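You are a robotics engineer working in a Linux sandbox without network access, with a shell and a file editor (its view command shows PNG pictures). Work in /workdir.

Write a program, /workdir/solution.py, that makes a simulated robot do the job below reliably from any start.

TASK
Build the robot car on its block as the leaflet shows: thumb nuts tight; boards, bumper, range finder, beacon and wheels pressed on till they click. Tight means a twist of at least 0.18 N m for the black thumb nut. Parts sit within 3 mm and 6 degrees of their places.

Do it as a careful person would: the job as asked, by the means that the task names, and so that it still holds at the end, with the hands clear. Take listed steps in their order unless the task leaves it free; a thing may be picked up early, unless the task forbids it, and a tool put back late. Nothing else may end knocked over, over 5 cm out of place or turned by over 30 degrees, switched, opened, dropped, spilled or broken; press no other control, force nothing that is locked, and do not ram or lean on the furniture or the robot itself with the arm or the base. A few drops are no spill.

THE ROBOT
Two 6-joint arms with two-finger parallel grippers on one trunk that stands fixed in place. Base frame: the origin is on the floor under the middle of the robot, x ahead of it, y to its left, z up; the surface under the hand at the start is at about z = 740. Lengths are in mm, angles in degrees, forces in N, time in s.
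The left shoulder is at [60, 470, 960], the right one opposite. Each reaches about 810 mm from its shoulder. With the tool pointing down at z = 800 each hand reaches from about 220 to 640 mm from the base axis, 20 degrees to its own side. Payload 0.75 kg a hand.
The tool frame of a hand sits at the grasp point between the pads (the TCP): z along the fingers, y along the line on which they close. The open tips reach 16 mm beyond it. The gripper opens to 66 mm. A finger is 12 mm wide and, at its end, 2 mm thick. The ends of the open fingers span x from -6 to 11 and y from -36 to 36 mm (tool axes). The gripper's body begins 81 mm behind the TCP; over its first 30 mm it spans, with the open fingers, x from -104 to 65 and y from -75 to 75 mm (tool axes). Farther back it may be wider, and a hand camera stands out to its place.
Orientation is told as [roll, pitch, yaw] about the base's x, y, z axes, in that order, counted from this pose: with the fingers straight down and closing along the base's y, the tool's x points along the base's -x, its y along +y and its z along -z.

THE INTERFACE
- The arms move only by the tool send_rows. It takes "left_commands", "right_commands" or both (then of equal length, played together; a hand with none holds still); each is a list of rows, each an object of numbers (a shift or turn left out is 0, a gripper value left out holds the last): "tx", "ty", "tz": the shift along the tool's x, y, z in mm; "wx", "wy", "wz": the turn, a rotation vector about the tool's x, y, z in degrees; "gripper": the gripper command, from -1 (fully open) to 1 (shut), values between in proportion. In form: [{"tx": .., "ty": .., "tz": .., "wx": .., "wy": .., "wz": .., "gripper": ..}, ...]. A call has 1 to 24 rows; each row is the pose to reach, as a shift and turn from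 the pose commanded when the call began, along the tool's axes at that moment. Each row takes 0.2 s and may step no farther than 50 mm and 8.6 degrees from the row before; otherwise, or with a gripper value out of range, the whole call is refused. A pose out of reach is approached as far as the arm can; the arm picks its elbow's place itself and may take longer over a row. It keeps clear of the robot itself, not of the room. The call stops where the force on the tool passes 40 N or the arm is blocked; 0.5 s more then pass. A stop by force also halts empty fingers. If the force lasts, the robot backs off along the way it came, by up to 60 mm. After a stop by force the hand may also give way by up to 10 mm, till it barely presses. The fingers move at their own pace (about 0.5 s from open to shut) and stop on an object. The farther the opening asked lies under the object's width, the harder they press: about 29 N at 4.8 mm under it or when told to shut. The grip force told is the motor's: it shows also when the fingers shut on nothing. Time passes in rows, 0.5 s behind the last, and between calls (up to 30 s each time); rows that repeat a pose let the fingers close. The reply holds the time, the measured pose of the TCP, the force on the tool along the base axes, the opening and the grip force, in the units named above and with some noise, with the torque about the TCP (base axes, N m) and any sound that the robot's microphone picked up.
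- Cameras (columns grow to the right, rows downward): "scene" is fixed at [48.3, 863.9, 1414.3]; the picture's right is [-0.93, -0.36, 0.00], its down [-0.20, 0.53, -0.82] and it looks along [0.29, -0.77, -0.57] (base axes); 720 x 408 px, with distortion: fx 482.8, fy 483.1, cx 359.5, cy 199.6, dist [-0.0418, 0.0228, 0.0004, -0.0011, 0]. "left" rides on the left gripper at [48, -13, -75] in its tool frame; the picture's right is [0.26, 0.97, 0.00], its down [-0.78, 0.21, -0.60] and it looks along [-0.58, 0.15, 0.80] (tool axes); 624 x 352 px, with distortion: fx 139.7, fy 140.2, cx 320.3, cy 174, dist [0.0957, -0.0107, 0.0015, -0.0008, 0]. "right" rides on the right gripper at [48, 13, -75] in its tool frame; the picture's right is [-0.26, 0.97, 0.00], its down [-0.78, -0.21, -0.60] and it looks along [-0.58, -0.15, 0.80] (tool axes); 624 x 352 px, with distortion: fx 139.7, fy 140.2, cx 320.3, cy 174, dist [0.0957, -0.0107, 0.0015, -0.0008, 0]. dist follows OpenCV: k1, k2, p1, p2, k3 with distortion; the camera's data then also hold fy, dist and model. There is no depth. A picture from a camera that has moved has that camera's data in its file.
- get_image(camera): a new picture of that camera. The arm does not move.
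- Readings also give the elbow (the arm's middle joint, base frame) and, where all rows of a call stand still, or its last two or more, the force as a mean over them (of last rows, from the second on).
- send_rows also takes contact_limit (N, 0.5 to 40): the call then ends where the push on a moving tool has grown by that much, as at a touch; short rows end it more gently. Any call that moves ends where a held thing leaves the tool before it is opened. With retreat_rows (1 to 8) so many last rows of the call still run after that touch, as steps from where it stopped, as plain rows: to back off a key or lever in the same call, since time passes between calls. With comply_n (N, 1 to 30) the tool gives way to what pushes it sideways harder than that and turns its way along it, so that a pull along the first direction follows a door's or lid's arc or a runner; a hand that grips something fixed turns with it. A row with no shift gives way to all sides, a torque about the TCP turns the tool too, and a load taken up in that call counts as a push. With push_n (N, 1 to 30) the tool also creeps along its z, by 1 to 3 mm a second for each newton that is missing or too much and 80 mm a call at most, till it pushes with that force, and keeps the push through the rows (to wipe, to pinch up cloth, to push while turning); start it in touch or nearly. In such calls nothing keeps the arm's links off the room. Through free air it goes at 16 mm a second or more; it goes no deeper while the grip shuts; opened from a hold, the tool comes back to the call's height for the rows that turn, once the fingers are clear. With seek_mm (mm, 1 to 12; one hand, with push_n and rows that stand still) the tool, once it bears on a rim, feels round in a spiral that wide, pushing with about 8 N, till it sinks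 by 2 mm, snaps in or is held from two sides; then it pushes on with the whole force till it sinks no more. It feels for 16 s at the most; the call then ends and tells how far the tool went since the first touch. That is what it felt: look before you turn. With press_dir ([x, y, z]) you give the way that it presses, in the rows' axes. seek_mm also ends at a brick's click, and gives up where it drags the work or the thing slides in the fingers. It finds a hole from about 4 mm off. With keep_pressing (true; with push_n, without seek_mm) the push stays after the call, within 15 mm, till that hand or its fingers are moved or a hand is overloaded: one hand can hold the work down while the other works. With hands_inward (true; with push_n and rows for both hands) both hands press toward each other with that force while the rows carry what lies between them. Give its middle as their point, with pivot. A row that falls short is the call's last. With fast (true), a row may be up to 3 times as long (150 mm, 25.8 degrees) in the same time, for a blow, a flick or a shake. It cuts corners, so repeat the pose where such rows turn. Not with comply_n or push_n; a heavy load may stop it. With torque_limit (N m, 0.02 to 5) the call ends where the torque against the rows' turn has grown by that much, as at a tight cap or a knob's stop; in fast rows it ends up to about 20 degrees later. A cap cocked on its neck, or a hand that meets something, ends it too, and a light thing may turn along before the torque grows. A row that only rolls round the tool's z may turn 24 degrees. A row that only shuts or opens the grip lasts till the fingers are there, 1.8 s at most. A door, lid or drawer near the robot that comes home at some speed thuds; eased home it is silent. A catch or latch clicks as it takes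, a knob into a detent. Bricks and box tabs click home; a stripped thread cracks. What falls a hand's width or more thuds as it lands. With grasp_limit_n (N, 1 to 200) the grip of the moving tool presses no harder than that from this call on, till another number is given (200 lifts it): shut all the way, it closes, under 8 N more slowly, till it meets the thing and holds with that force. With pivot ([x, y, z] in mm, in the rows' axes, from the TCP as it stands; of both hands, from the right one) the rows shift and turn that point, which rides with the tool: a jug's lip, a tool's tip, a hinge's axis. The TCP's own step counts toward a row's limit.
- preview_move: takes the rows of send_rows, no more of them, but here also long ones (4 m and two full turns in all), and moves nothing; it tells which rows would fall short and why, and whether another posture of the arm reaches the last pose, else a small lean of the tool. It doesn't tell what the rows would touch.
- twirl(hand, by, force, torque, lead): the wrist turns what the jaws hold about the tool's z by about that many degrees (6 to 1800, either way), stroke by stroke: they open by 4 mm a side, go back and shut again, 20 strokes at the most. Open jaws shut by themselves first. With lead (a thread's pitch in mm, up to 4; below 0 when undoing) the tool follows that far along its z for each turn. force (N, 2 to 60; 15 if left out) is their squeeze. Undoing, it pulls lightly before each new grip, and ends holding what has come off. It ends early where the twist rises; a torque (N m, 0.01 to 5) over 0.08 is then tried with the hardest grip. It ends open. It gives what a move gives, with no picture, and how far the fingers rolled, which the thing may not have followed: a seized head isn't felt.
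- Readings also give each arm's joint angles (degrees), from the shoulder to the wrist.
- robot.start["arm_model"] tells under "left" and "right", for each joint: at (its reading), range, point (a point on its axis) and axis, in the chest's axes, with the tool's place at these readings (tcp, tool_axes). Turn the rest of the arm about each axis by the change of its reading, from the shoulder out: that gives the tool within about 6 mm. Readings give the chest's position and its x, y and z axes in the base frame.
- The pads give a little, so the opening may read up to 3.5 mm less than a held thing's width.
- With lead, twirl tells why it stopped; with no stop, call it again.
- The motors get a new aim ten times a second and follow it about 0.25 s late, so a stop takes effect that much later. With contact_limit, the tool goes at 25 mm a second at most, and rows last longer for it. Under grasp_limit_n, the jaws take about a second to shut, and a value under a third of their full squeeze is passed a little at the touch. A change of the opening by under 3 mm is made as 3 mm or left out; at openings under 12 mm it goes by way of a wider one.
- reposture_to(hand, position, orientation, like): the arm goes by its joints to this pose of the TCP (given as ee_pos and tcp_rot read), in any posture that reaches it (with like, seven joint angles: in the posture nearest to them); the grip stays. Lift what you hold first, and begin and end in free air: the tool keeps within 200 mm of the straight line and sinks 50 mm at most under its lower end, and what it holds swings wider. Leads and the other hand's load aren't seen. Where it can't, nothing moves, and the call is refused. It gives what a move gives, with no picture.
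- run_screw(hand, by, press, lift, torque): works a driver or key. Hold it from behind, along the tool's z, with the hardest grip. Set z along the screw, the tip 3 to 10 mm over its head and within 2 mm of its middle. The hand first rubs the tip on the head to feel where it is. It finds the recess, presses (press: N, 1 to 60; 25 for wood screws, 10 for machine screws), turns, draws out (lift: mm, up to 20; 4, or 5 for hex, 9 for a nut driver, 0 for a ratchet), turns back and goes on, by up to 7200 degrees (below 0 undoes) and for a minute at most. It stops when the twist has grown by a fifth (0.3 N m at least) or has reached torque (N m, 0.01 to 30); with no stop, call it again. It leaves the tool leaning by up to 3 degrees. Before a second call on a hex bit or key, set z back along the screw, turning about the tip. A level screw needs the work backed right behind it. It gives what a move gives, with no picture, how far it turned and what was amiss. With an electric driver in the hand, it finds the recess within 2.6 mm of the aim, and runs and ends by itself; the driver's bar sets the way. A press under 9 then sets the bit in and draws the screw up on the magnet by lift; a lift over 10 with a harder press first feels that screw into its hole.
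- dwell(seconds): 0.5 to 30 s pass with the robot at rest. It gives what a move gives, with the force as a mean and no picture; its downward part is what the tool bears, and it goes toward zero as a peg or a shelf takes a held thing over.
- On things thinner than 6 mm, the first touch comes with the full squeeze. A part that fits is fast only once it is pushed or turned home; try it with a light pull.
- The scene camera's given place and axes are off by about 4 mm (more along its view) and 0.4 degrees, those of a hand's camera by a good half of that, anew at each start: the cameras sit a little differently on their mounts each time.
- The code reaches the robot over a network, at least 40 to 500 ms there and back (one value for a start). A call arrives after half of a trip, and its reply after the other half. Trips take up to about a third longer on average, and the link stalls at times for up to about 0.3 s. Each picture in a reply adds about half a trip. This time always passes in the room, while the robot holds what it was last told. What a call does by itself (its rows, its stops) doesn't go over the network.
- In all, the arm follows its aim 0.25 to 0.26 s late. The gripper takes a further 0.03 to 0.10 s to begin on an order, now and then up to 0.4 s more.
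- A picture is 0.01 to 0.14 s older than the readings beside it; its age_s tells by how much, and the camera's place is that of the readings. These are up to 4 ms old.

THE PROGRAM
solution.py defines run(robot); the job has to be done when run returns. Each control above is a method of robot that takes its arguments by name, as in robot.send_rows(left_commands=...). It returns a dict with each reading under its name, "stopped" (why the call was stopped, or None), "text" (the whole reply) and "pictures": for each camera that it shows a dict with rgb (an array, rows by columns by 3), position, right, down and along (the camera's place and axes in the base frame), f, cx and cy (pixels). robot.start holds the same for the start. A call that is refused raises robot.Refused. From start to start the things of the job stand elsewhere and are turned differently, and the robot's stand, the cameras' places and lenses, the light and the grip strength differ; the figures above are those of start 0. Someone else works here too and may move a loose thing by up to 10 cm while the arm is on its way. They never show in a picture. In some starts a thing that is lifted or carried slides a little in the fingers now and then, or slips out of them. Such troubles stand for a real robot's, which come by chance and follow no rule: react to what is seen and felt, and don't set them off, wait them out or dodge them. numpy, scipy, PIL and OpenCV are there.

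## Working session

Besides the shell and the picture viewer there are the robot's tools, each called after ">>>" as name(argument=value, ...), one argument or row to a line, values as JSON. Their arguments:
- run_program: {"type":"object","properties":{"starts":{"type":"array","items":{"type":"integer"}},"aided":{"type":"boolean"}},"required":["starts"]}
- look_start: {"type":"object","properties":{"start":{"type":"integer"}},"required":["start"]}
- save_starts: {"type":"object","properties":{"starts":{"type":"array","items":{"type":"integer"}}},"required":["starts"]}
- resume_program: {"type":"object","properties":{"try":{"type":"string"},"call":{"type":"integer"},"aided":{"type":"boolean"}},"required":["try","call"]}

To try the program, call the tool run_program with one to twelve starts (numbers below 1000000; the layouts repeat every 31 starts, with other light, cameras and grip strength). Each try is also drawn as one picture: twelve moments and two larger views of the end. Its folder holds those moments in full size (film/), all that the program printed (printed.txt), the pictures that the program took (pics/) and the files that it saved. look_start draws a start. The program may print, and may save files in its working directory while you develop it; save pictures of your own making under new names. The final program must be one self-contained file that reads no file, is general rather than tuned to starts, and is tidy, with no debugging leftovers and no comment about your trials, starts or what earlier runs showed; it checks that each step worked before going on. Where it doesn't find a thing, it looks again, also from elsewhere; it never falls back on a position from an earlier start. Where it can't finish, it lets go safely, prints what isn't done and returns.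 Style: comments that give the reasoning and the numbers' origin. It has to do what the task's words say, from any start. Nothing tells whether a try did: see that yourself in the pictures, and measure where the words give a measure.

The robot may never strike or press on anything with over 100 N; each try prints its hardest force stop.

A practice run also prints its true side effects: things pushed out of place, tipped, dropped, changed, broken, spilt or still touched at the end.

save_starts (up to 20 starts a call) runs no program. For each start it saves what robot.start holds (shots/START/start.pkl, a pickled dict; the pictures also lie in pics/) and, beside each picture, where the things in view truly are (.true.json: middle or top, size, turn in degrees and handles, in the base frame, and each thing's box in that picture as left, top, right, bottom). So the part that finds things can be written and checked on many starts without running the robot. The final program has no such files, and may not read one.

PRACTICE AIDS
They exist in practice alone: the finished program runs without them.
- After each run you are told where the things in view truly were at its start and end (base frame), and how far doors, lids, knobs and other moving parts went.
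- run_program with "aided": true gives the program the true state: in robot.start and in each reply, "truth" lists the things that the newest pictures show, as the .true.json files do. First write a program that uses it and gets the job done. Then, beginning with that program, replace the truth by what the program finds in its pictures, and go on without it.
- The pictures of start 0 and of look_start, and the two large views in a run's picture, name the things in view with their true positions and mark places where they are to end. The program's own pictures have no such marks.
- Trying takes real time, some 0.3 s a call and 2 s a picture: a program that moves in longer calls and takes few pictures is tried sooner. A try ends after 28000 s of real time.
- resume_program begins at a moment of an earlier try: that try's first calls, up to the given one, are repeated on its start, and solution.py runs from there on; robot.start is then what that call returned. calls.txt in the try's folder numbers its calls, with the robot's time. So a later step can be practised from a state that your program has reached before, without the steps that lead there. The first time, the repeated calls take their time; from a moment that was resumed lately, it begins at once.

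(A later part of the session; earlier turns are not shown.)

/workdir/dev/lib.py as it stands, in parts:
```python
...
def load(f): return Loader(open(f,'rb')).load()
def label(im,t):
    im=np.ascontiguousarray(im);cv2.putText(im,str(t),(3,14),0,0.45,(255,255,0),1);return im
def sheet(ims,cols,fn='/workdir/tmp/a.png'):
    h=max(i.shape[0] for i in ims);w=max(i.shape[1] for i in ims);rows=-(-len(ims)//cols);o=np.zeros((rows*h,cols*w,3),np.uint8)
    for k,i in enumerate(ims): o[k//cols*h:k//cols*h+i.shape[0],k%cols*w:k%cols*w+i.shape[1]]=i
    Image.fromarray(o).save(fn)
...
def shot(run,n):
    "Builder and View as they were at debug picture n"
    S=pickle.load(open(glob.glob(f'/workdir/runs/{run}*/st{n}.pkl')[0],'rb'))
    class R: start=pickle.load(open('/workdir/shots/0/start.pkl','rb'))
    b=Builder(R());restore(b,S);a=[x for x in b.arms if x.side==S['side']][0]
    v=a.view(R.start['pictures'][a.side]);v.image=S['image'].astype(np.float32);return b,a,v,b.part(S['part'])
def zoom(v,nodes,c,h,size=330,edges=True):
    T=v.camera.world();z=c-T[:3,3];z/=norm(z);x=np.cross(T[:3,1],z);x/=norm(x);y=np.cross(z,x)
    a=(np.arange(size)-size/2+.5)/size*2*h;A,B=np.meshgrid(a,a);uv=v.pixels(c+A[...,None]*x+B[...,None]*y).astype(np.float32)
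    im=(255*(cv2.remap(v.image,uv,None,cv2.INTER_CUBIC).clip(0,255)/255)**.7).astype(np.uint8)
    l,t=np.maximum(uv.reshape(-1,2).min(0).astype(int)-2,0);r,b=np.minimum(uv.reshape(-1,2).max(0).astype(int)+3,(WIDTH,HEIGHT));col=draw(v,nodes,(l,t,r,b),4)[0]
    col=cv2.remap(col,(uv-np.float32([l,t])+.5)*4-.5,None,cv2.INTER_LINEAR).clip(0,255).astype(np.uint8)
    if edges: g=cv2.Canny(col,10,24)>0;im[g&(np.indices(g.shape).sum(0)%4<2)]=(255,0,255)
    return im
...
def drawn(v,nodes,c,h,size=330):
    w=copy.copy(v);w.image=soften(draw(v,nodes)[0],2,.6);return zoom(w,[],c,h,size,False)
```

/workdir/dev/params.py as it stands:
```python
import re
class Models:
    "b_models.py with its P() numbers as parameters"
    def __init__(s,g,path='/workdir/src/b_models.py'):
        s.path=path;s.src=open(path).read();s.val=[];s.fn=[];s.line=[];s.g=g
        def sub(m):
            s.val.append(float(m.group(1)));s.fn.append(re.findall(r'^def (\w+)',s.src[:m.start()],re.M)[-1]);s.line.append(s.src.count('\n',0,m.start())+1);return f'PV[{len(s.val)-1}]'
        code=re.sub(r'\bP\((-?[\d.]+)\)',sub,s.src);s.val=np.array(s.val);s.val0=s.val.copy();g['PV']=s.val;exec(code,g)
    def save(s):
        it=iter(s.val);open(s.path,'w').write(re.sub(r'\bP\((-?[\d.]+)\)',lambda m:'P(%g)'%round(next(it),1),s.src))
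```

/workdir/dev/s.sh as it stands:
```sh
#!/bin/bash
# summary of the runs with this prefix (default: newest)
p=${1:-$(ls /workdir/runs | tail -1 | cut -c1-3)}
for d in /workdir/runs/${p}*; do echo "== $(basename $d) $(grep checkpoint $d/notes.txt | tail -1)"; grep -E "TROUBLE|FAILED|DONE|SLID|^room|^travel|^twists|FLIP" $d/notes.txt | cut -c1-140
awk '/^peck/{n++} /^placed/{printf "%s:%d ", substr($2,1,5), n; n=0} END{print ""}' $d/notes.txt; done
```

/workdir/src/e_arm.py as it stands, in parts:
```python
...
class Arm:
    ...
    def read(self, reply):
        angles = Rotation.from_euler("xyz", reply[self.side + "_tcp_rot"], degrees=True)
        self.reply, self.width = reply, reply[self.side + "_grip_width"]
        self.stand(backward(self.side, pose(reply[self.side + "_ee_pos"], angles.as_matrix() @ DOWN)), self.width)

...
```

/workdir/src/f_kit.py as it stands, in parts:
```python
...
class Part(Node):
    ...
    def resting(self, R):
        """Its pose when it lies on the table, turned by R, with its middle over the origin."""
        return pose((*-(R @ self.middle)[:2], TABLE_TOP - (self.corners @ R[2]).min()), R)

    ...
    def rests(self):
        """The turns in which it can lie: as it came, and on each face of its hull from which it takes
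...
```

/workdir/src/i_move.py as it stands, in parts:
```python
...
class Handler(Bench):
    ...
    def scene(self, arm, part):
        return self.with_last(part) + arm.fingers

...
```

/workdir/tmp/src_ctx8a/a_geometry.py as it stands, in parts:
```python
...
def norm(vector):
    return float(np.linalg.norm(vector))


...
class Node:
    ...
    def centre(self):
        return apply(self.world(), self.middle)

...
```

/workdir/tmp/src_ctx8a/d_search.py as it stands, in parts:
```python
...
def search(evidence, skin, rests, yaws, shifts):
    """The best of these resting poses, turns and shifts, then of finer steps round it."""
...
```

>>> run_program(
  starts=[6,0,5,9],
)

```text
start 6: the program ran to its end; ended at 702 s after 314 calls; force stops 1, the hardest at 40 N; side effects: none; picture: runs/048_start6/film.png
truly, at the start (base frame, mm): drive motor middle [662.0, 201.0, 751.0], turned -172.0 degrees; drive motor middle [607.0, -59.0, 751.0], turned -3.0 degrees; motor clamp middle [504.0, 213.0, 749.0], turned -55.0 degrees; cell pack middle [517.0, 330.0, 755.0], turned 46.0 degrees; short spacer middle [515.0, -46.0, 746.0], turned -110.0 degrees; long spacer middle [378.0, 178.0, 760.0], turned 81.0 degrees; car deck middle [512.0, -326.0, 771.0], turned -90.0 degrees; purple battery middle [571.0, 187.0, 763.0], turned -92.0 degrees; kit wheel middle [615.0, 270.0, 773.0], turned 101.0 degrees; kit wheel middle [703.0, -163.0, 773.0], turned 93.0 degrees; driver board middle [570.0, 402.0, 755.0], turned 93.0 degrees; bumper middle [653.0, 139.0, 750.0], turned 6.0 degrees; black thumb nut middle [416.0, -60.0, 747.0], turned 28.0 degrees; black thumb nut middle [427.0, 258.0, 747.0], turned -111.0 degrees; kit breadboard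 middle [353.0, 82.0, 745.0], turned -45.0 degrees; controller board middle [509.0, -150.0, 750.0], turned -152.0 degrees
truly, at the end (base frame, mm): drive motor middle [619.0, 96.0, 795.0], turned 164.0 degrees; drive motor middle [619.0, 5.0, 795.0], turned 17.0 degrees; motor clamp middle [636.0, 51.0, 810.0], turned 89.0 degrees; cell pack middle [567.0, 50.0, 799.0], turned -90.0 degrees; short spacer middle [515.0, -46.0, 746.0], turned -110.0 degrees; long spacer middle [378.0, 178.0, 760.0], turned 81.0 degrees; car deck middle [512.0, -326.0, 771.0], turned -90.0 degrees; purple battery middle [571.0, 187.0, 763.0], turned -92.0 degrees; kit wheel middle [615.0, 270.0, 773.0], turned 101.0 degrees; kit wheel middle [703.0, -163.0, 773.0], turned 93.0 degrees; driver board middle [570.0, 402.0, 755.0], turned 93.0 degrees; bumper middle [305.0, -5.0, 749.0], turned -180.0 degrees; black thumb nut middle [416.0, -60.0, 747.0], turned 28.0 degrees; black thumb nut middle [427.0, 258.0, 747.0], turned -111.0 degrees; kit breadboard middle [353.0, 82.0, 745.0], turned -45.0 degrees; controller board middle [509.0, -150.0, 750.0], turned -152.0 degrees
Trouble: the bumper doesn't show where it should be in the jaws.
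Trouble: no hand has the reach and the room for the bumper.
Trouble: no hand has the reach and the room for the bumper.
Trouble: no hand has the reach and the room for the bumper.
Trouble: no hand has the reach and the room for the bumper.
Trouble: no hand has the reach and the room for the bumper.
Trouble: no hand has the reach and the room for the bumper.
Trouble: no hand has the reach and the room for the bumper.
Stopped: the bumper couldn't be fitted.
Not done: bumper, driver board, long spacer, short spacer, deck, front nut, rear nut, controller board, breadboard, battery, beacon, range finder, left wheel, right wheel.

start 0: the program ran to its end; ended at 2062 s after 830 calls; force stops 0; side effects: none; picture: runs/048_start0/film.png
truly, at the start (base frame, mm): drive motor middle [639.0, 153.0, 751.0], turned 177.0 degrees; drive motor middle [642.0, -96.0, 751.0], turned 15.0 degrees; motor clamp middle [462.0, 391.0, 749.0], turned 33.0 degrees; cell pack middle [495.0, 210.0, 755.0], turned -124.0 degrees; short spacer middle [257.0, 252.0, 746.0], turned 70.0 degrees; long spacer middle [313.0, 29.0, 760.0], turned 120.0 degrees; car deck middle [513.0, -357.0, 771.0], turned -94.0 degrees; purple battery middle [457.0, 310.0, 763.0], turned -150.0 degrees; kit wheel middle [622.0, 246.0, 773.0], turned 86.0 degrees; kit wheel middle [579.0, -195.0, 773.0], turned 79.0 degrees; driver board middle [492.0, 471.0, 755.0], turned -84.0 degrees; bumper middle [604.0, 332.0, 750.0], turned 68.0 degrees; black thumb nut middle [251.0, -74.0, 747.0], turned -42.0 degrees; black thumb nut middle [498.0, -39.0, 747.0], turned 72.0 degrees; kit breadboard middle [478.0, -126.0, 745.0], turned -87.0 degrees; controller board middle [468.0,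 -232.0, 750.0], turned -30.0 degrees
truly, at the end (base frame, mm): drive motor middle [569.0, 95.0, 795.0], turned 13.0 degrees; motor clamp middle [586.0, 50.0, 809.0], turned -92.0 degrees; long spacer middle [436.0, 51.0, 804.0], turned 131.0 degrees; car deck middle [511.0, 50.0, 834.0], turned -90.0 degrees; purple battery middle [613.0, 50.0, 850.0], turned -90.0 degrees; kit wheel middle [591.0, 119.0, 795.0], turned 180.0 degrees; kit wheel middle [590.0, -20.0, 795.0], turned 0.0 degrees; driver board middle [471.0, 50.0, 799.0], turned -90.0 degrees; bumper middle [408.0, 50.0, 794.0], turned -92.0 degrees; black thumb nut middle [587.0, 50.0, 834.0], turned -56.0 degrees; black thumb nut middle [437.0, 50.0, 835.0], turned 37.0 degrees; kit breadboard middle [476.0, 51.0, 832.0], turned -90.0 degrees; controller board middle [539.0, 49.0, 837.0], turned -91.0 degrees; range finder middle [408.0, 51.0, 842.0], turned -90.0 degrees; beacon middle [437.0, 21.0, 844.0], turned -82.0 degrees; deck rest middle [507.0, -357.0, 750.0], turned -94.0 degrees
The car is built.

start 5: the program ran to its end; ended at 1873 s after 801 calls; force stops 0; side effects: none; picture: runs/048_start5/film.png
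truly, at the start (base frame, mm): drive motor middle [632.0, 171.0, 751.0], turned -161.0 degrees; drive motor middle [590.0, -53.0, 751.0], turned 5.0 degrees; motor clamp middle [348.0, 182.0, 749.0], turned -117.0 degrees; cell pack middle [430.0, 158.0, 755.0], turned -17.0 degrees; long spacer middle [455.0, 287.0, 760.0], turned -10.0 degrees; car deck middle [527.0, -312.0, 771.0], turned -90.0 degrees; purple battery middle [256.0, 290.0, 763.0], turned 4.0 degrees; kit wheel middle [621.0, 249.0, 773.0], turned 86.0 degrees; kit wheel middle [544.0, -186.0, 773.0], turned 114.0 degrees; driver board middle [483.0, 345.0, 755.0], turned -162.0 degrees; bumper middle [318.0, 435.0, 750.0], turned -152.0 degrees; black thumb nut middle [419.0, -183.0, 747.0], turned 155.0 degrees; black thumb nut middle [467.0, -32.0, 747.0], turned 123.0 degrees; kit breadboard middle [283.0, -128.0, 745.0], turned 151.0 degrees; controller board middle [313.0, -240.0, 750.0], turned -44.0 degrees; range finder middle [637.0, -420.0, 749.0], turned -125.0 degrees
truly, at the end (base frame, mm): drive motor middle [569.0, 95.0, 795.0], turned 16.0 degrees; drive motor middle [569.0, 6.0, 795.0], turned 167.0 degrees; motor clamp middle [586.0, 51.0, 809.0], turned -88.0 degrees; long spacer middle [436.0, 51.0, 804.0], turned -46.0 degrees; car deck middle [511.0, 51.0, 834.0], turned -90.0 degrees; purple battery middle [612.0, 51.0, 850.0], turned -90.0 degrees; kit wheel middle [590.0, 120.0, 795.0], turned -180.0 degrees; kit wheel middle [590.0, -19.0, 795.0], turned -1.0 degrees; driver board middle [471.0, 51.0, 799.0], turned -90.0 degrees; bumper middle [408.0, 51.0, 794.0], turned -91.0 degrees; black thumb nut middle [587.0, 51.0, 834.0], turned 91.0 degrees; black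 thumb nut middle [437.0, 50.0, 835.0], turned 43.0 degrees; kit breadboard middle [476.0, 51.0, 832.0], turned -91.0 degrees; controller board middle [539.0, 50.0, 838.0], turned -90.0 degrees; range finder middle [407.0, 51.0, 842.0], turned -90.0 degrees; beacon middle [437.0, 21.0, 844.0], turned -133.0 degrees
The car is built.

start 9: the program ran to its end; ended at 1942 s after 823 calls; force stops 0; side effects: none; picture: runs/048_start9/film.png
truly, at the start (base frame, mm): drive motor middle [598.0, 165.0, 751.0], turned 142.0 degrees; drive motor middle [589.0, -86.0, 751.0], turned -2.0 degrees; motor clamp middle [585.0, 382.0, 749.0], turned -129.0 degrees; cell pack middle [381.0, 471.0, 755.0], turned 33.0 degrees; short spacer middle [413.0, -67.0, 746.0], turned 175.0 degrees; long spacer middle [349.0, 116.0, 760.0], turned 130.0 degrees; car deck middle [402.0, -341.0, 771.0], turned -57.0 degrees; purple battery middle [468.0, 471.0, 763.0], turned -15.0 degrees; kit wheel middle [566.0, 264.0, 773.0], turned 128.0 degrees; kit wheel middle [494.0, -80.0, 773.0], turned 64.0 degrees; driver board middle [292.0, 216.0, 755.0], turned 140.0 degrees; bumper middle [348.0, 355.0, 750.0], turned 40.0 degrees; black thumb nut middle [729.0, -244.0, 747.0], turned -45.0 degrees; black thumb nut middle [582.0, -249.0, 747.0], turned 24.0 degrees; kit breadboard middle [476.0, 259.0, 745.0], turned 78.0 degrees; controller board middle [472.0, -174.0, 750.0], turned 23.0 degrees
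truly, at the end (base frame, mm): drive motor middle [569.0, 95.0, 795.0], turned 11.0 degrees; drive motor middle [569.0, 5.0, 795.0], turned 160.0 degrees; motor clamp middle [586.0, 50.0, 809.0], turned 89.0 degrees; cell pack middle [516.0, 50.0, 799.0], turned 90.0 degrees; long spacer middle [437.0, 51.0, 804.0], turned -123.0 degrees; car deck middle [511.0, 51.0, 834.0], turned -90.0 degrees; purple battery middle [613.0, 51.0, 850.0], turned -90.0 degrees; kit wheel middle [591.0, 120.0, 795.0], turned -180.0 degrees; kit wheel middle [590.0, -19.0, 795.0], turned 0.0 degrees; driver board middle [471.0, 50.0, 799.0], turned -90.0 degrees; bumper middle [408.0, 51.0, 794.0], turned -91.0 degrees; black thumb nut middle [587.0, 50.0, 834.0], turned -146.0 degrees; black thumb nut middle [437.0, 50.0, 835.0], turned 56.0 degrees; kit breadboard middle [476.0, 51.0, 832.0], turned -90.0 degrees; controller board middle [539.0, 50.0, 837.0], turned -90.0 degrees; range finder middle [408.0, 50.0, 842.0], turned -90.0 degrees
Trouble: the short spacer isn't where it was.
The car is built.
```

```bash
cd /workdir; dev/s.sh 048; awk '/leg right motor/{on=1} on' runs/048_start6/notes.txt | cut -c1-150 | head -120
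```

```text
== 048_start0 == checkpoint 819 right wheel
travel right -0.62 [484. -43. 784.] [426.  46. 878.]
twists [0.   0.   0.01 0.06 0.03 0.13 0.36 0.41]
twists [ 0.    0.   -0.02  0.02  0.05  0.08  0.06  0.09  0.16  0.29  0.41]
SLID battery 0.36 [0.47 0.37] [-1.87  0.07  0.16  0.05 -6.99 -0.13] 24.80
room -0.39 [-49.29  55.31  53.7   62.36  43.95  98.13]
room -0.14 [-49.27  55.33  53.57  62.06  44.    98.43]
room -0.14 [-49.25  55.32  53.57  62.06  44.01  98.45]
room -0.14 [-49.24  55.31  53.58  62.05  44.02  98.46]
room 0.35 [-49.2   55.5   53.16  61.61  44.08  98.91]
room 0.35 [-49.19  55.45  53.24  61.61  44.09  98.9 ]
room 0.35 [-49.19  55.41  53.29  61.61  44.09  98.9 ]
room -0.77 [-49.26  55.44  53.51  62.04  43.96  98.28]
room -0.77 [-49.26  55.35  53.63  62.05  43.96  98.27]
DONE
left:1 right:2 cell:1 motor:2 bumpe:1 drive:1 long:1 short:1 deck:1 front:1 front:0 rear:2 rear:0 contr:1 bread:1 batte:18 beaco:1 range:1 left:1 right:1 
== 048_start5 == checkpoint 790 right wheel
travel right -3.55 [459. -34. 786.] [428.  47. 878.]
twists [ 0.    0.   -0.01  0.01  0.01  0.04 -0.01  0.27  0.42]
twists [0.   0.   0.03 0.05 0.02 0.03 0.04 0.1  0.05 0.14 0.17 0.21 0.48 0.51]
FLIP -20.60
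DONE
left:1 right:1 cell:1 motor:1 bumpe:2 drive:1 long:1 short:1 deck:1 front:1 front:0 rear:1 rear:0 contr:1 bread:1 batte:1 beaco:1 range:1 left:1 right:1 
== 048_start6 == checkpoint 179 motor clamp
travel left -2.33 [509. 207. 783.] [282.  39. 782.]
travel left -4.39 [654. 140. 791.] [264.  13. 789.]
travel left -3.44 [292.  -8. 787.] [461.  60. 830.]
TROUBLE the bumper doesn't show where it should be in the jaws
TROUBLE no hand has the reach and the room for the bumper
TROUBLE no hand has the reach and the room for the bumper
TROUBLE no hand has the reach and the room for the bumper
TROUBLE no hand has the reach and the room for the bumper
TROUBLE no hand has the reach and the room for the bumper
TROUBLE no hand has the reach and the room for the bumper
TROUBLE no hand has the reach and the room for the bumper
FAILED the bumper couldn't be fitted 
left:1 right:9 cell:1 motor:1 
== 048_start9 == checkpoint 812 right wheel
travel left -1.19 [315. 358. 787.] [391.  83. 828.]
TROUBLE the short spacer isn't where it was
SLID deck 0.35 [0.38 0.6 ] [ 0.41  0.08  1.67  3.11 -0.25 -0.46] 21.60
twists [0.   0.   0.07 0.03 0.07 0.3  0.48]
twists [ 0.    0.   -0.02 -0.01 -0.02  0.01  0.    0.03  0.07  0.05  0.23  0.22  0.39  0.41]
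FLIP -33.22
travel right -2.88 [339. -49. 780.] [302.  42. 792.]
DONE
left:1 right:1 cell:1 motor:1 bumpe:2 drive:1 long:1 short:1 deck:1 front:1 front:0 rear:1 rear:0 contr:1 bread:1 batte:4 beaco:2 range:1 left:1 right:1 
leg right motor right 18.80 True lean [55, 55] [-27.    0.   14.5] slant 12 
there? right motor 0.50 else 0.38 0.47 0.48 0.01
  #69 see 0.49/91 chass 0.33 tool [0.0 0.5 -0.3 -0.1 -0.0 0.0] part [0.9 1.7 -0.0 -0.0 -0.0 2.0]
  #71 see 0.49/104 block 0.31 tool [0.0 -0.2 0.0 -0.0 -0.0 0.0] part [-0.2 -0.1 -0.1 -0.0 -0.0 -1.0]
gripping right motor [-0.05 -0.14 -0.55]
width 15.60 18.61
  #80 see 0.56/80 chass 0.23 tool [0.1 0.1 0.2 -0.0 -0.0 0.0] part [0.5 0.2 0.8 0.3 -0.1 0.5]
  #82 see 0.53/74 chass 0.43 tool [0.1 0.4 -0.1 0.0 0.0 -0.0] part [-0.0 0.0 0.1 0.0 -0.2 0.0]
  #84 see 0.45/77 chass 0.41 tool [0.1 -0.1 0.1 0.0 0.0 -0.0] part [-0.0 -0.0 0.0 -0.0 -0.1 -0.0]
peck [0 0 0] [1.32 0.76 6.12]
peck [0 0 0] [1.21 2.17 6.26]
peck [1.02 0.59 0.  ] [2.77 3.33 7.54]
  #94 see 0.48/78 chass 0.43 tool [-0.3 0.3 0.1 0.1 0.0 0.0] part [0.0 0.1 0.1 0.2 -0.1 0.2]
peck [-1.02 -0.59  0.  ] [1.44 1.   6.49]
peck [0.   1.18 0.  ] [1.63 2.18 6.75]
peck [-0.   -1.18  0.  ] [ 0.2  -1.31  4.33]
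  #104 see 0.44/77 chass 0.42 tool [0.1 -0.0 0.0 0.1 -0.0 0.1] part [0.0 0.1 0.0 0.1 -0.1 0.1]
peck [-1.02  0.59  0.  ] [-0.18  1.33  5.18]
peck [ 1.02 -0.59  0.  ] [1.51 1.22 5.11]
peck [0 0 1] [ 0.5  -1.26  1.11]
lowered 1.42
  #116 see 0.32/69 chass 0.49 tool [-0.2 -0.3 0.3 0.0 0.0 0.1] part [0.1 0.1 0.0 -0.0 -0.0 0.1]
placed right motor 0.32 else 0.31 0.01 0.13
== checkpoint 116 right motor
leg cell pack left 6.33 True lean [42, 42] [ 0.  0. 17.] slant 0 
there? cell pack 0.67 else 0.57 0.63 0.09 0.29
  #120 see 0.64/232 left  0.41 tool [-0.2 -0.1 0.1 0.1 -0.0 0.0] part [0.2 0.2 -0.0 -0.0 0.0 -0.0]
  #122 see 0.53/277 block 0.38 tool [0.0 -0.0 -0.1 0.0 0.0 0.0] part [0.0 -0.4 -0.1 0.0 0.0 0.2]
gripping cell pack [-0.37 -0.07 -0.23]
width 30.30 29.60
  #130 see 0.55/316 block 0.41 tool [0.0 0.0 0.0 0.0 -0.0 -0.0] part [0.2 1.2 -0.7 -0.8 0.1 0.2]
  #133 see 0.45/308 chass 0.50 tool [-0.1 0.2 -0.2 -0.1 -0.0 0.1] part [-0.1 0.1 -0.1 -0.0 -0.0 -0.0]
  #135 see 0.43/299 chass 0.50 tool [-0.1 0.0 -0.2 -0.0 -0.0 0.0] part [-0.0 -0.0 0.0 -0.2 -0.0 -0.0]
peck [0 0 0] [-1.16  0.5   0.12]
lowered -0.41
  #141 see 0.54/210 chass 0.55 tool [-0.1 -0.2 0.2 -0.0 -0.0 -0.0] part [-0.5 -0.4 0.1 -0.0 0.0 0.4]
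placed cell pack 0.54 else 0.53 0.09 0.45
== checkpoint 141 cell pack
leg motor clamp left 15.62 False lean [0, 0] [0. 0. 7.] slant 0 
there? motor clamp 0.46 else 0.64 0.34 1.38 2.95
  #144 see 0.44/211 chass 0.33 tool [0.4 -0.0 0.1 -0.1 0.0 -0.0] part [0.1 0.5 0.0 -0.0 -0.0 -0.0]
  #146 see 0.41/254 chass 0.29 tool [0.0 -0.0 -0.1 -0.0 0.0 -0.0] part [0.1 0.2 -0.1 0.0 0.0 0.6]
gripping motor clamp [ 0.02 -0.46  0.48]
width 21.30 22.40
  #152 see 0.38/275 chass 0.33 tool [0.0 0.1 0.0 -0.0 -0.0 -0.0] part [-0.4 0.2 0.2 0.6 -0.2 -0.5]
travel left -2.33 [509. 207. 783.] [282.  39. 782.]
  #154 see 0.47/277 chass 0.49 tool [0.2 0.2 0.1 0.0 0.0 -0.0] part [0.2 -0.1 -0.0 -0.5 -0.0 -0.3]
  #159 see 0.46/210 chass 0.60 tool [0.1 -0.1 0.1 0.0 0.0 0.0] part [-0.7 -1.0 -0.0 -0.0 -0.0 0.4]
leg motor clamp left 12.01 True lean [48, 48] [  0.  -28.   16.5] slant 0 
there? motor clamp 0.52 else 0.36 0.52 0.04 0.04
  #161 see 0.51/212 block 0.66 tool [0.8 -0.2 -0.3 -0.0 -0.0 -0.1] part [1.1 0.3 -0.1 -0.0 0.0 0.4]
  #163 see 0.51/264 block 0.68 tool [0.1 0.0 -0.3 0.0 0.0 -0.1] part [-0.3 0.3 -0.1 -0.0 0.0 -0.1]
gripping motor clamp [ 0.45 -0.51  0.07]
width 22.80 23.80
  #168 see 0.46/316 block 0.56 tool [0.1 -0.1 0.2 0.0 -0.0 -0.0] part [-1.0 0.0 -0.0 -0.4 1.8 0.1]
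  #171 see 0.31/323 left  0.27 tool [0.1 -0.3 -0.0 0.0 0.0 0.0] part [0.1 0.0 -0.1 0.0 -0.2 0.0]
  #173 see 0.35/330 left  0.37 tool [-0.0 0.0 0.0 0.0 -0.0 0.0] part [0.0 0.1 -0.0 0.1 -0.3 0.0]
peck [0 0 0] [-0.31  0.67 26.8 ]
lowered -0.09
  #179 see 0.46/243 cell  0.56 tool [0.1 -0.1 -0.3 0.0 -0.1 -0.0] part [1.0 -0.8 -0.5 -0.0 0.0 -0.6]
placed motor clamp 0.46 else 0.47 -0.47 0.63
== checkpoint 179 motor clamp
leg bumper left 29.12 False lean [30, 30] [-2.  0. 13.] slant 0 ROUGH
there? bumper 0.65 else 0.77 0.65 0.02 0.00
  #181 see 0.60/216 chass 0.30 tool [-0.8 0.5 0.5 -0.1 0.0 -0.0] part [-0.2 -1.0 0.0 0.0 0.0 0.0]
  #183 see 0.58/236 chass 0.25 tool [-0.0 0.0 -0.0 -0.1 0.1 0.0] part [-0.0 -0.3 0.0 0.0 0.1 -0.0]
gripping bumper [ 0.44  0.62 -0.28]
width 18.90 34.75
travel left -4.39 [654. 140. 791.] [264.  13. 789.]
glance left 0.71 [-0.03  0.11  0.01 -0.02 -0.   -0.01]
glance left 0.68 [-0.19  0.15  0.2   0.1  -0.    0.05]
glance left 0.00 [0. 0. 0. 0. 0. 0.]
seek bumper 1.00 0.30 [261.   8. 750.] -0.00
seek askew 0.27 [260.   8. 758.] 6.49
seek bumper 1.00 0.23 [285.  20. 750.] 0.00
seek askew 0.23 [286.  22. 759.] 2.59
seek bumper 0.85 0.17 [263.   7. 749.] 0.01
seek bumper 0.85 0.14 [280.  18. 749.] -0.01
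seek bumper 0.85 0.29 [262.   9. 750.] 0.02
seek askew 0.30 [261.   8. 756.] 5.54
seek bumper 0.85 0.15 [247.   0. 750.] 0.01
seek bumper 0.85 0.23 [273.  15. 750.] 0.00
seek askew 0.23 [275.  16. 761.] 8.56
seek bumper 0.85 0.15 [154.  29. 749.] 0.00
leg bumper right 8.94 False lean [0, 0] [-2.  0. 13.] slant 0 
there? bumper 0.18 else 0.71 0.02 43.72 18.32
  #205 see 0.18/170 chass 0.61 tool [-0.4 0.0 -0.2 -0.0 0.0 -0.0] part [0.1 -0.4 -0.0 0.0 0.0 0.0]
  #207 see 0.17/201 chass 0.48 tool [-0.1 0.0 -0.3 -0.0 -0.0 -0.0] part [0.1 -0.1 -0.0 0.0 0.0 -0.1]
gripping bumper [ 0.41 -0.51 -0.36]
width 18.90 17.50
  #213 see 0.16/225 chass 0.54 tool [-0.1 0.0 -0.1 -0.0 -0.0 -0.0] part [1.0 0.3 -0.6 2.8 0.2 -0.8]
  #215 see 0.23/222 chass 0.49 tool [-0.0 -0.1 0.0 0.0 0.0 0.0] part [-0.0 -0.1 -0.1 1.0 0.0 0.1]
  #220 see 0.16/170 chass 0.57 tool [-0.1 -0.0 0.0 0.0 0.0 0.0] part [0.7 1.1 -0.0 0.0 0.0 0.4]
leg bumper left 5.23 True lean [24, 24] [-2. 12. 13.] slant 0 
there? bumper 0.30 else 0.67 0.31 0.01 0.01
  #223 see 0.26/137 chass 0.51 tool [0.2 0.0 0.2 0.0 0.1 -0.0] part [-0.1 0.3 -0.0 -0.0 0.0 -0.1]
  #225 see 0.24/166 chass 0.46 tool [-0.0 -0.1 0.1 0.0 0.0 0.0] part [-0.0 0.1 -0.0 -0.0 0.0 0.2]
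gripping bumper [-0.08  0.11  0.08]
width 18.90 17.50
  #230 see 0.20/194 chass 0.47 tool [0.0 0.0 0.1 0.0 0.0 -0.0] part [0.0 0.3 0.2 -2.0 -0.1 -0.7]
travel left -3.44 [292.  -8. 787.] [461.  60. 830.]
  #232 see 0.17/186 chass 0.29 tool [-0.1 0.3 0.3 -0.0 0.0 0.0] part [-0.0 0.0 -0.0 0.1 -0.0 -0.1]
  #234 see 0.14/184 chass 0.24 tool [-0.1 0.0 -0.0 -0.0 -0.0 -0.0] part [-0.0 0.1 -0.1 0.0 -0.0 -0.0]
peck [0 0 0] [ 2.46 -1.72  5.8 ]
peck [0 0 0] [ 0.34 -0.64  5.21]
peck [1.02 0.59 0.  ] [ 2.48 -1.64  5.04]
  #244 see 0.14/183 chass 0.24 tool [0.0 0.1 -0.1 -0.0 -0.0 -0.0] part [0.0 0.1 -0.0 -0.2 0.0 0.0]
peck [-1.02 -0.59  0.  ] [ 1.28 -1.01  5.07]
press 9 0 None [0.9, -1.8, 14.2]
press 13 0 None [1.4, -4.5, 18.8]
press 17 0 None [-2.3, -3.5, 22.9]
press 21 0 None [1.0, -6.4, 26.4]
press 25 0 None [7.0, -12.6, 32.5]
press 29 0 None [1.0, -8.9, 31.9]
press 33 0 stopped in row 4 (left hand): the force on the tool passed i [-4.9, 2.7, -1.6]
  #254 see 0.07/181 chass 0.22 tool [-0.1 -0.0 0.2 0.0 -0.0 0.0] part [0.3 -0.1 0.2 -0.1 0.0 0.1]
TROUBLE the bumper doesn't show where it should be in the jaws
  #257 see 0.16/192 chass 0.48 tool [0.0 -0.3 0.1 0.0 0.1 0.1] part [0.5 -1.0 1.0 -2.7 0.3 1.3]
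  #262 see 0.27/149 chass 0.52 tool [0.0 -0.0 0.0 0.0 0.0 0.0] part [0.6 1.4 -0.0 0.0 0.0 -0.4]
glance right 0.00 [0. 0. 0. 0. 0. 0.]
```

View /workdir/runs/048_start6/film.png

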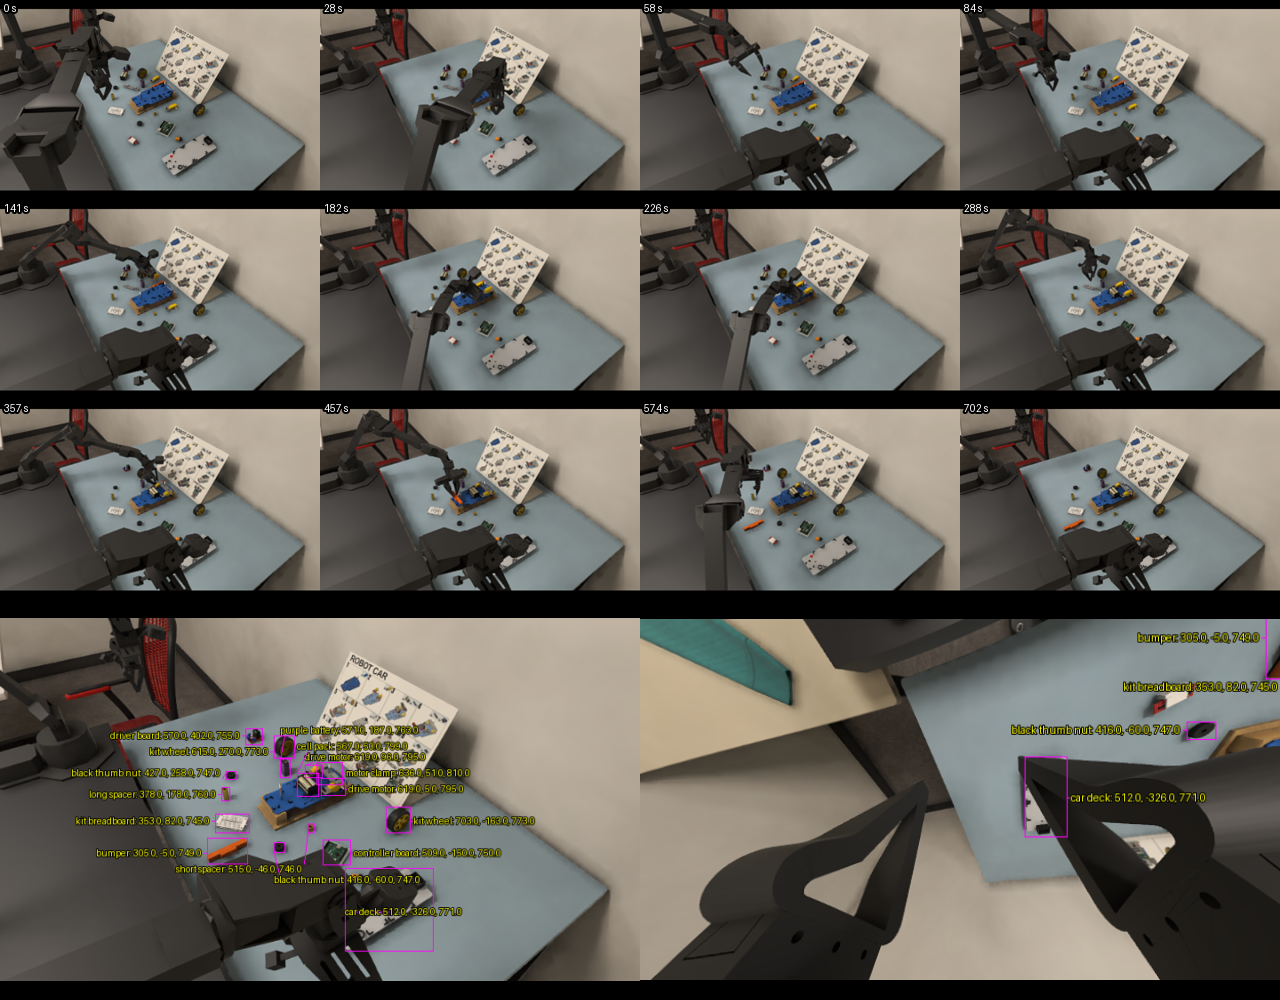

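```bash
cd /workdir && awk '/TROUBLE the bumper/{on=1} on' runs/048_start6/notes.txt | cut -c1-120 | head -24; cat > tmp/w.py <<'E'
exec(open('/workdir/dev/lib.py').read())
ims=[]
for n in (183,205,213,223,234,262):
    b,a,v,p=shot('048_start6',n);ims.append(label(zoom(v,b.scene(a,p),p.centre(),65,330),n))
sheet(ims,3)
for R in p.rests(): print(R.round(2).tolist(), p.resting(R)[2,3])
E
python tmp/w.py
```

```text
TROUBLE the bumper doesn't show where it should be in the jaws
  #257 see 0.16/192 chass 0.48 tool [0.0 -0.3 0.1 0.0 0.1 0.1] part [0.5 -1.0 1.0 -2.7 0.3 1.3]
  #262 see 0.27/149 chass 0.52 tool [0.0 -0.0 0.0 0.0 0.0 0.0] part [0.6 1.4 -0.0 0.0 0.0 -0.4]
glance right 0.00 [0. 0. 0. 0. 0. 0.]
glance right 0.57 [ 0.03 -0.46 -0.2   0.1   0.01  0.05]
glance right 0.66 [-0.68  0.1   0.11  0.06 -0.04  0.02]
seek bumper 1.00 0.26 [309.  -7. 750.] -0.03
seek askew 0.26 [309.  -7. 750.] -3.28
seek bumper 1.00 0.26 [309.  -7. 750.] 0.00
seek askew 0.26 [309.  -7. 750.] -3.29
seek bumper 1.00 0.19 [295.  -7. 750.] 0.01
seek bumper 0.85 0.33 [309.  -8. 749.] 0.04
seek askew 0.34 [309.  -8. 753.] -0.38
seek bumper 0.85 0.19 [335.  -8. 749.] 0.01
seek bumper 0.85 0.21 [293.  -8. 749.] 0.02
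seek bumper 0.85 0.25 [309.  -7. 750.] 0.03
seek askew 0.26 [309.  -7. 757.] 3.40
seek bumper 0.85 0.20 [299.  -7. 750.] 0.01
seek askew 0.24 [307.  -7. 752.] -7.09
seek bumper 0.85 0.18 [325.  -7. 750.] 0.02
TROUBLE no hand has the reach and the room for the bumper
glance right 0.00 [0. 0. 0. 0. 0. 0.]
glance right 0.55 [ 0.12 -0.34 -0.14  0.07  0.02  0.05]
glance right 0.68 [-0.51  0.04  0.11  0.05 -0.03 -0.  ]
[[1.0, 0.0, 0.0], [0.0, 1.0, 0.0], [0.0, 0.0, 1.0]] 740.0
[[0.0, -0.0, -1.0], [0.0, 1.0, -0.0], [1.0, 0.0, 0.0]] 750.8
[[-1.0, 0.0, 0.0], [0.0, 1.0, -0.0], [-0.0, 0.0, -1.0]] 759.8
[[0.0, 0.0, 1.0], [0.0, 1.0, 0.0], [-1.0, 0.0, 0.0]] 747.0
```

View /workdir/tmp/a.png

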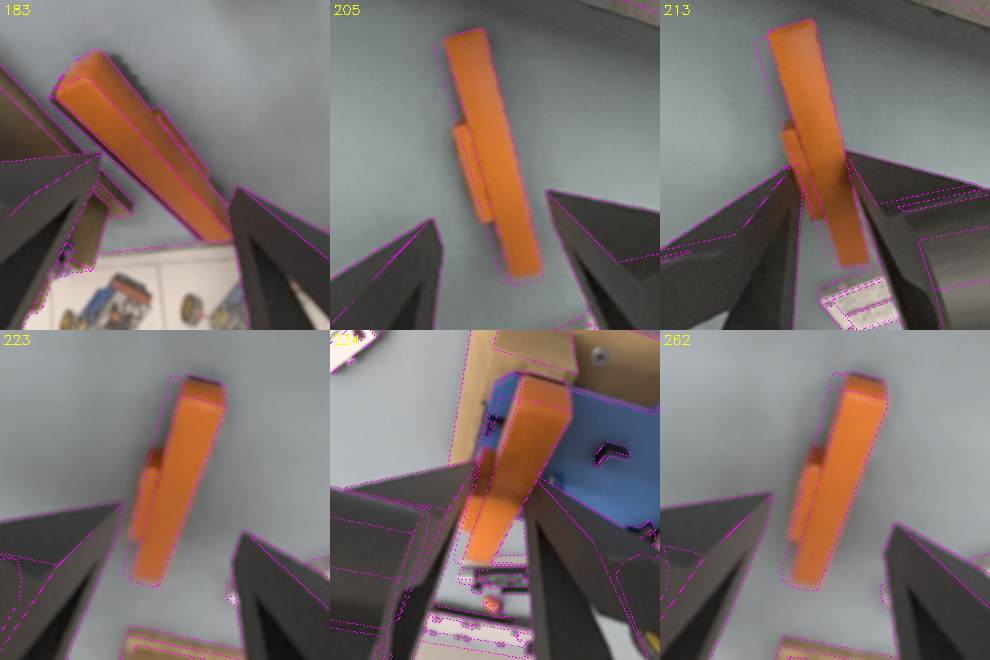

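```bash
cd /workdir && cat > dev/pk.py <<'E'
import re,glob,sys,collections,numpy as np
np.set_printoptions(suppress=True,precision=1,linewidth=200)
D=collections.defaultdict(list)
for f in sorted(sum([glob.glob(f'/workdir/runs/{p}*/notes.txt') for p in sys.argv[1:]],[])):
    pk=[]
    for l in open(f):
        if l.startswith('leg'): pk=[];leg=l
        if l.startswith('peck'): pk.append([float(x) for x in re.findall(r'\[([^\]]*)\]',l)[1].split()])
        if l.startswith('placed') and pk: D[re.match(r'placed ([a-z ]+) ',l)[1]].append((f.split('/')[-2],len(pk),pk,leg));pk=[]
for k,v in D.items():
    ok=np.array([x[2][-1] for x in v]);print(k.ljust(17),'n',[x[1] for x in v],'mean',ok.mean(0),'sd',ok.std(0))
if 0:
  for x in D['battery']: print(x[0],x[3][12:].strip(),np.array(x[2][:7]).tolist(),x[2][-1])
E
python dev/pk.py 045 046 047 048;  awk '/leg battery/{on=1} /checkpoint.*battery/{on=0} on' runs/048_start0/notes.txt | grep -v "^room" | cut -c1-130 | head -50
```

```text
left motor        n [1, 1, 1, 1, 1, 1, 1, 1, 1, 1, 1, 1, 1, 1, 1, 1] mean [-0.  -0.4  0.3] sd [0.5 0.6 0.7]
right motor       n [1, 2, 1, 1, 2, 1, 1, 1, 1, 1, 2, 1, 9, 1] mean [0.1 0.3 0.6] sd [0.6 0.6 0.9]
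cell pack         n [1, 1, 1, 1, 1, 1, 1, 1, 1, 1, 1, 1, 1, 1] mean [-0.2  0.3  0.7] sd [0.8 0.7 0.7]
motor clamp       n [1, 2, 1, 1, 2, 1, 3, 1, 1, 1, 2, 1, 1, 1] mean [-0.5  0.4 29.3] sd [0.4 1.1 2.4]
bumper            n [1, 1, 1, 1, 1, 1, 2, 1, 1, 3, 1, 2, 2] mean [0.1 0.1 1.3] sd [0.6 0.6 0.7]
driver board      n [1, 1, 1, 1, 1, 1, 1, 1, 1, 1, 1, 1, 1] mean [0.3 0.1 1.2] sd [0.7 0.7 1. ]
long spacer       n [1, 1, 1, 1, 1, 1, 1, 1, 1, 1, 1, 1, 1] mean [-0.3 -0.1 47.9] sd [0.4 0.6 1. ]
short spacer      n [1, 1, 1, 1, 1, 2, 1, 3, 1, 1, 1, 1, 1] mean [-0.   0.3 20.8] sd [0.6 0.8 2. ]
deck              n [1, 1, 1, 1, 1, 1, 2, 1, 4, 1, 1, 1] mean [-0.9 -0.4  7.2] sd [0.5 0.4 1.2]
front nut         n [1, 1, 1, 1, 2, 1, 2, 1, 1, 1, 1, 1] mean [ 0.3 -0.5  5.8] sd [0.7 0.7 0.5]
rear nut          n [1, 1, 1, 1, 1, 1, 4, 2, 2, 1, 1] mean [0.  0.3 6.2] sd [0.6 0.4 0.9]
controller board  n [1, 1, 1, 1, 2, 1, 1, 1, 1, 1, 1] mean [0.3 0.2 0.9] sd [0.4 0.7 0.5]
breadboard        n [1, 1, 1, 1, 4, 1, 1, 1, 1, 1, 1] mean [ 0.5 -0.   1.4] sd [0.5 0.5 0.5]
battery           n [2, 18, 10, 1, 2, 1, 5, 1, 18, 1, 4] mean [-0.7 -0.2  8.6] sd [1.4 0.7 1.8]
beacon            n [2, 1, 1, 1, 1, 4, 1, 1, 1, 2] mean [0.5 1.2 2.2] sd [0.6 1.1 1.6]
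range finder      n [1, 1, 1, 1, 2, 1, 1, 1, 1, 1] mean [0.4 0.1 2.7] sd [0.5 0.9 0.9]
left wheel        n [2, 1, 1, 1, 1, 1, 1, 1, 1] mean [1.1 0.4 2.7] sd [0.5 0.4 1.8]
right wheel       n [1, 1, 1, 1, 1, 1, 1, 1, 1] mean [ 2.  -0.2  3.3] sd [0.9 0.2 1.3]
leg battery left 6.80 True lean [48, 48] [ 0.  0. 32.] slant 0 
there? battery 0.72 else 0.58 0.72 0.02 0.13
  #627 see 0.68/109 block 0.53 tool [-0.2 -0.1 -0.1 0.0 -0.1 0.0] part [-0.3 0.1 -0.1 0.0 0.0 -0.3]
  #629 see 0.63/138 block 0.54 tool [-0.1 -0.1 -0.1 0.0 -0.0 0.0] part [-0.1 0.1 -0.1 0.0 0.0 0.2]
gripping battery [-0.49 -0.3  -0.13]
width 24.80 26.00
  #634 see 0.58/162 block 0.49 tool [-0.1 -0.0 0.1 0.0 -0.0 0.0] part [-0.9 -0.1 -1.1 0.2 0.0 -0.0]
SLID battery 0.36 [0.47 0.37] [-1.87  0.07  0.16  0.05 -6.99 -0.13] 24.80
  #638 see 0.47/149 contr 0.40 tool [0.6 -0.7 0.2 0.1 -0.0 -0.0] part [-0.0 -0.0 -0.0 -0.0 -0.0 0.0]
  #640 see 0.39/158 contr 0.43 tool [0.3 -0.5 0.1 0.1 0.0 -0.0] part [0.1 0.0 0.1 -0.0 -0.1 0.0]
peck [0 0 0] [ 0.67 -1.13 13.64]
lowered 14.16
peck [0 0 0] [-1.06 -0.7  13.42]
lowered 13.09
peck [1.02 0.59 0.  ] [ 1.3  -0.83 13.67]
lowered 13.91
  #653 see 0.38/155 contr 0.40 tool [-0.1 -0.7 -0.8 0.1 -0.1 0.0] part [0.1 0.0 0.1 0.0 -0.2 -0.0]
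peck [-1.02 -0.59  0.  ] [-1.19 -1.27 13.61]
lowered 13.75
peck [0.   1.18 0.  ] [ 0.31 -0.69 13.72]
lowered 14.21
peck [-0.   -1.18  0.  ] [-1.55 -1.74 13.54]
lowered 13.08
  #666 see 0.39/153 contr 0.41 tool [-0.0 -0.7 -0.4 0.1 -0.0 0.0] part [0.1 -0.0 0.1 -0.0 -0.3 -0.0]
peck [-1.02  0.59  0.  ] [-0.87 -0.75 14.03]
peck [ 1.02 -0.59  0.  ] [ 1.86 -0.74 14.12]
peck [0 0 1] [ 1.85 -1.83 14.12]
  #676 see 0.40/150 contr 0.38 tool [-0.2 -0.2 -0.5 0.1 -0.0 -0.1] part [0.1 -0.0 0.1 -0.0 -0.1 0.0]
peck [ 0  0 -1] [ 0.38 -1.14 14.1 ]
peck [ 2.06  0.6  -1.  ] [ 3.42  0.73 15.25]
peck [-1.8   1.16  0.  ] [-2.08 -1.29 13.55]
lowered 13.70
  #687 see 0.39/153 contr 0.39 tool [0.0 -0.8 -0.5 0.0 -0.1 0.0] part [0.1 -0.0 0.0 0.0 -0.4 -0.0]
peck [ 0.31 -2.12  1.  ] [ 2.13 -1.75 14.52]
peck [ 1.4   1.62 -1.  ] [ 2.6   1.41 15.37]
peck [-2.14  0.    0.  ] [-3.61 -2.14 12.38]
lowered 12.43
  #698 see 0.47/151 contr 0.41 tool [0.1 -0.6 -0.4 0.0 -0.0 0.0] part [0.3 -0.1 0.4 0.1 0.9 -0.1]
peck [ 1.4  -1.62  1.  ] [ 2.99 -2.53 14.83]
peck [ 0.31  2.12 -1.  ] [ 2.07  2.15 15.29]
peck [-1.8  -1.16  0.  ] [-1.85 -1.15 10.5 ]
lowered 3.67
  #710 see 0.59/89 bread 0.45 tool [0.4 -0.2 -0.4 0.1 -0.0 -0.1] part [0.5 -0.5 0.0 0.0 0.0 0.3]
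placed battery 0.59 else 0.63 0.02 0.31
```

```bash
cd /workdir && cat > tmp/w.py <<'E'
exec(open('/workdir/dev/lib.py').read())
ims=[];raw=[]
for r,n in (('048_start0',629),('048_start0',634),('048_start0',640),('047_start2',797)):
    b,a,v,p=shot(r,n);ims.append(label(zoom(v,b.scene(a,p),p.centre(),42,300),n));raw.append(drawn(v,b.scene(a,p),p.centre(),42,300))
sheet(ims+raw,4)
E
python tmp/w.py
```

```text
(no output)
```

View /workdir/tmp/a.png

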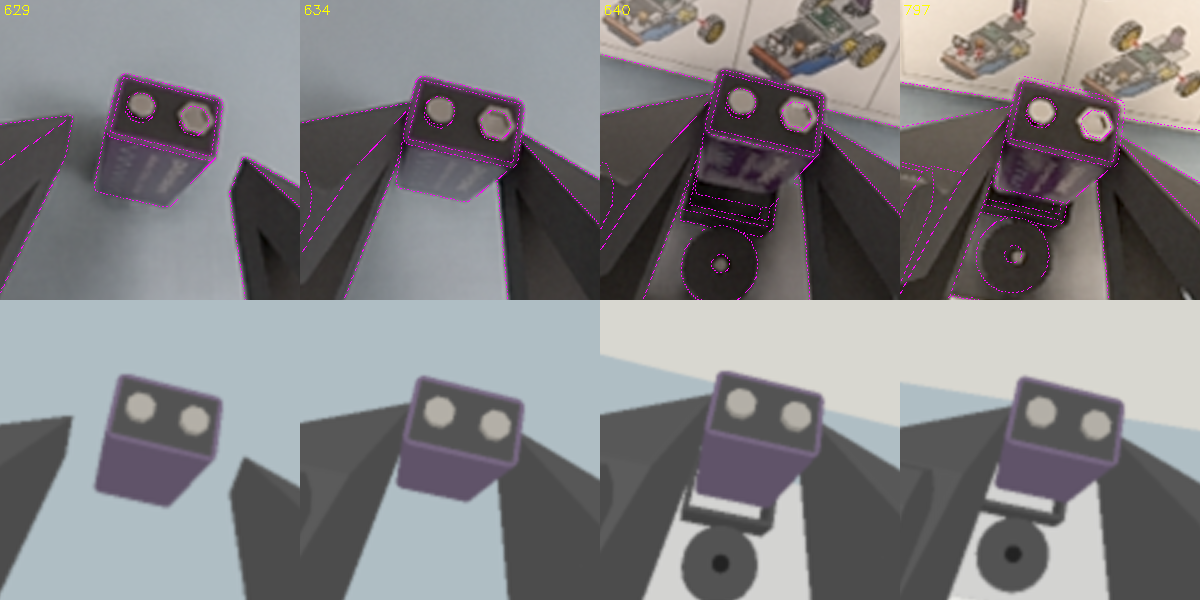

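```bash
cd /workdir && cat dev/dims.py; cat > tmp/w.py <<'E'
exec(open('/workdir/dev/lib.py').read())
import collections
D=collections.defaultdict(list)
for f in sorted(glob.glob('runs/04[5-8]*/notes.txt')):
    L=open(f).read().split('\n');run=f.split('/')[1]
    for i,l in enumerate(L[:-1]):
        if l.startswith('width') and ' see ' in L[i+1]:
            n=int(re.search(r'#(\d+)',L[i+1])[1]);d=np.array(re.findall(r'\[([^\]]*)\]',L[i+1])[1].split(),float)
            S=pickle.load(open(f'runs/{run}/st{n}.pkl','rb'));T=S['nodes'][S['part']][0]['T'];C=[a[1] for a in S['arms'] if a[2]][0]
            ray=np.array([2.6,0,14])-C[:3,3];ray/=norm(ray);s=T[:3,:3]@d[:3]
            D[S['part']].append((s@ray,norm(s-ray*(s@ray))))
for k,v in D.items(): v=np.array(v);print(k.ljust(17),len(v),'along ray',v[:,0].mean().round(2),v[:,0].std().round(2),'across',v[:,1].mean().round(2))
E
python tmp/w.py
```

```text
"fit P() dims of one model function to debug pictures; the part's pose is free in each picture"
exec(open('/workdir/dev/lib.py').read())
exec(open('/workdir/dev/params.py').read())
src=open('/workdir/dev/bundle.py').read();exec(src[src.index('def hull_edges'):src.index('def derivs')]);exec(src[src.index('def dim_jac'):src.index('def bundle')])
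M=Models(globals())
def dims(items,fn,make,reaches=(8,5,3,3),spread=(1.5,1.5,1.5,2,2,2),sd=2):
    "items: (view, nodes, node)"
    ks=[k for k,f in enumerate(M.fn) if f==fn]
    for v,nodes,n in items: n.expect(spread,pose(n.centre()))
    for reach in reaches:
        base=make();dC=[[] for s in base]
        for k in ks:
            M.val[k]+=.01;S=make();M.val[k]-=.01
            for a,c,d in zip(base,S,dC): d.append((c.corners-a.corners)/.01)
        data=[]
        for v,nodes,n in items:
            n.solids=base;D={s:(n,np.array(ks),np.array(d),hull_edges(s)) for s,d in zip(base,dC)}
            e=Edges(v,nodes,[n],reach);Jd,ok=dim_jac(e,D);data.append((e,e.jacobian([n]),Jd[:,ks],ok,n))
        N=6*len(data)+len(ks);x=np.zeros(N)
        for width in np.geomspace(reach*.6,.6,6):
            H=block_diag(*[np.linalg.inv(d[4].covariance) for d in data],np.eye(len(ks))/sd**2)
            g=-H@np.r_[np.concatenate([step_of(inverse(d[4].expected)@d[4].T) for d in data]),(M.val-M.val0)[ks]];q=[]
            for i,(e,Jp,Jd,ok,n) in enumerate(data):
                J=np.zeros((e.count,N));J[:,6*i:6*i+6]=Jp;J[:,-len(ks):]=Jd;sh,w=e.targets(J@x,width);w=w*ok;H+=J.T@(J*w[:,None]);g+=J.T@(w*sh);q.append(w.mean())
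            x=np.linalg.solve(H,g)
        for i,d in enumerate(data): d[4].T=d[4].T@step(x[6*i:6*i+6])
        M.val[ks]+=x[-len(ks):]
    for v,nodes,n in items: n.solids=make()
    print('agree',np.array(q));print('was',M.val0[ks]);print('now',M.val[ks]);print('sd ',np.sqrt(np.diag(np.linalg.inv(H)))[-len(ks):])
left motor        18 along ray 0.1 0.21 across 0.57
right motor       25 along ray 0.31 0.33 across 0.86
cell pack         17 along ray 0.03 0.21 across 0.61
motor clamp       20 along ray 0.16 0.31 across 0.5
bumper            16 along ray 0.05 0.3 across 0.57
driver board      16 along ray 0.07 0.31 across 0.51
long spacer       15 along ray 0.2 0.18 across 0.38
short spacer      15 along ray 0.17 0.11 across 0.53
deck              18 along ray 0.07 0.63 across 0.62
front nut         12 along ray 0.15 0.12 across 0.39
rear nut          11 along ray 0.18 0.14 across 0.67
controller board  19 along ray 0.17 0.27 across 0.64
breadboard        15 along ray 0.06 0.25 across 0.42
battery           15 along ray 0.45 0.3 across 0.67
beacon            13 along ray 0.02 0.21 across 0.64
range finder      26 along ray 0.06 0.26 across 0.65
left wheel        12 along ray -0.04 0.43 across 0.76
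right wheel       9 along ray -0.13 0.35 across 0.46
```

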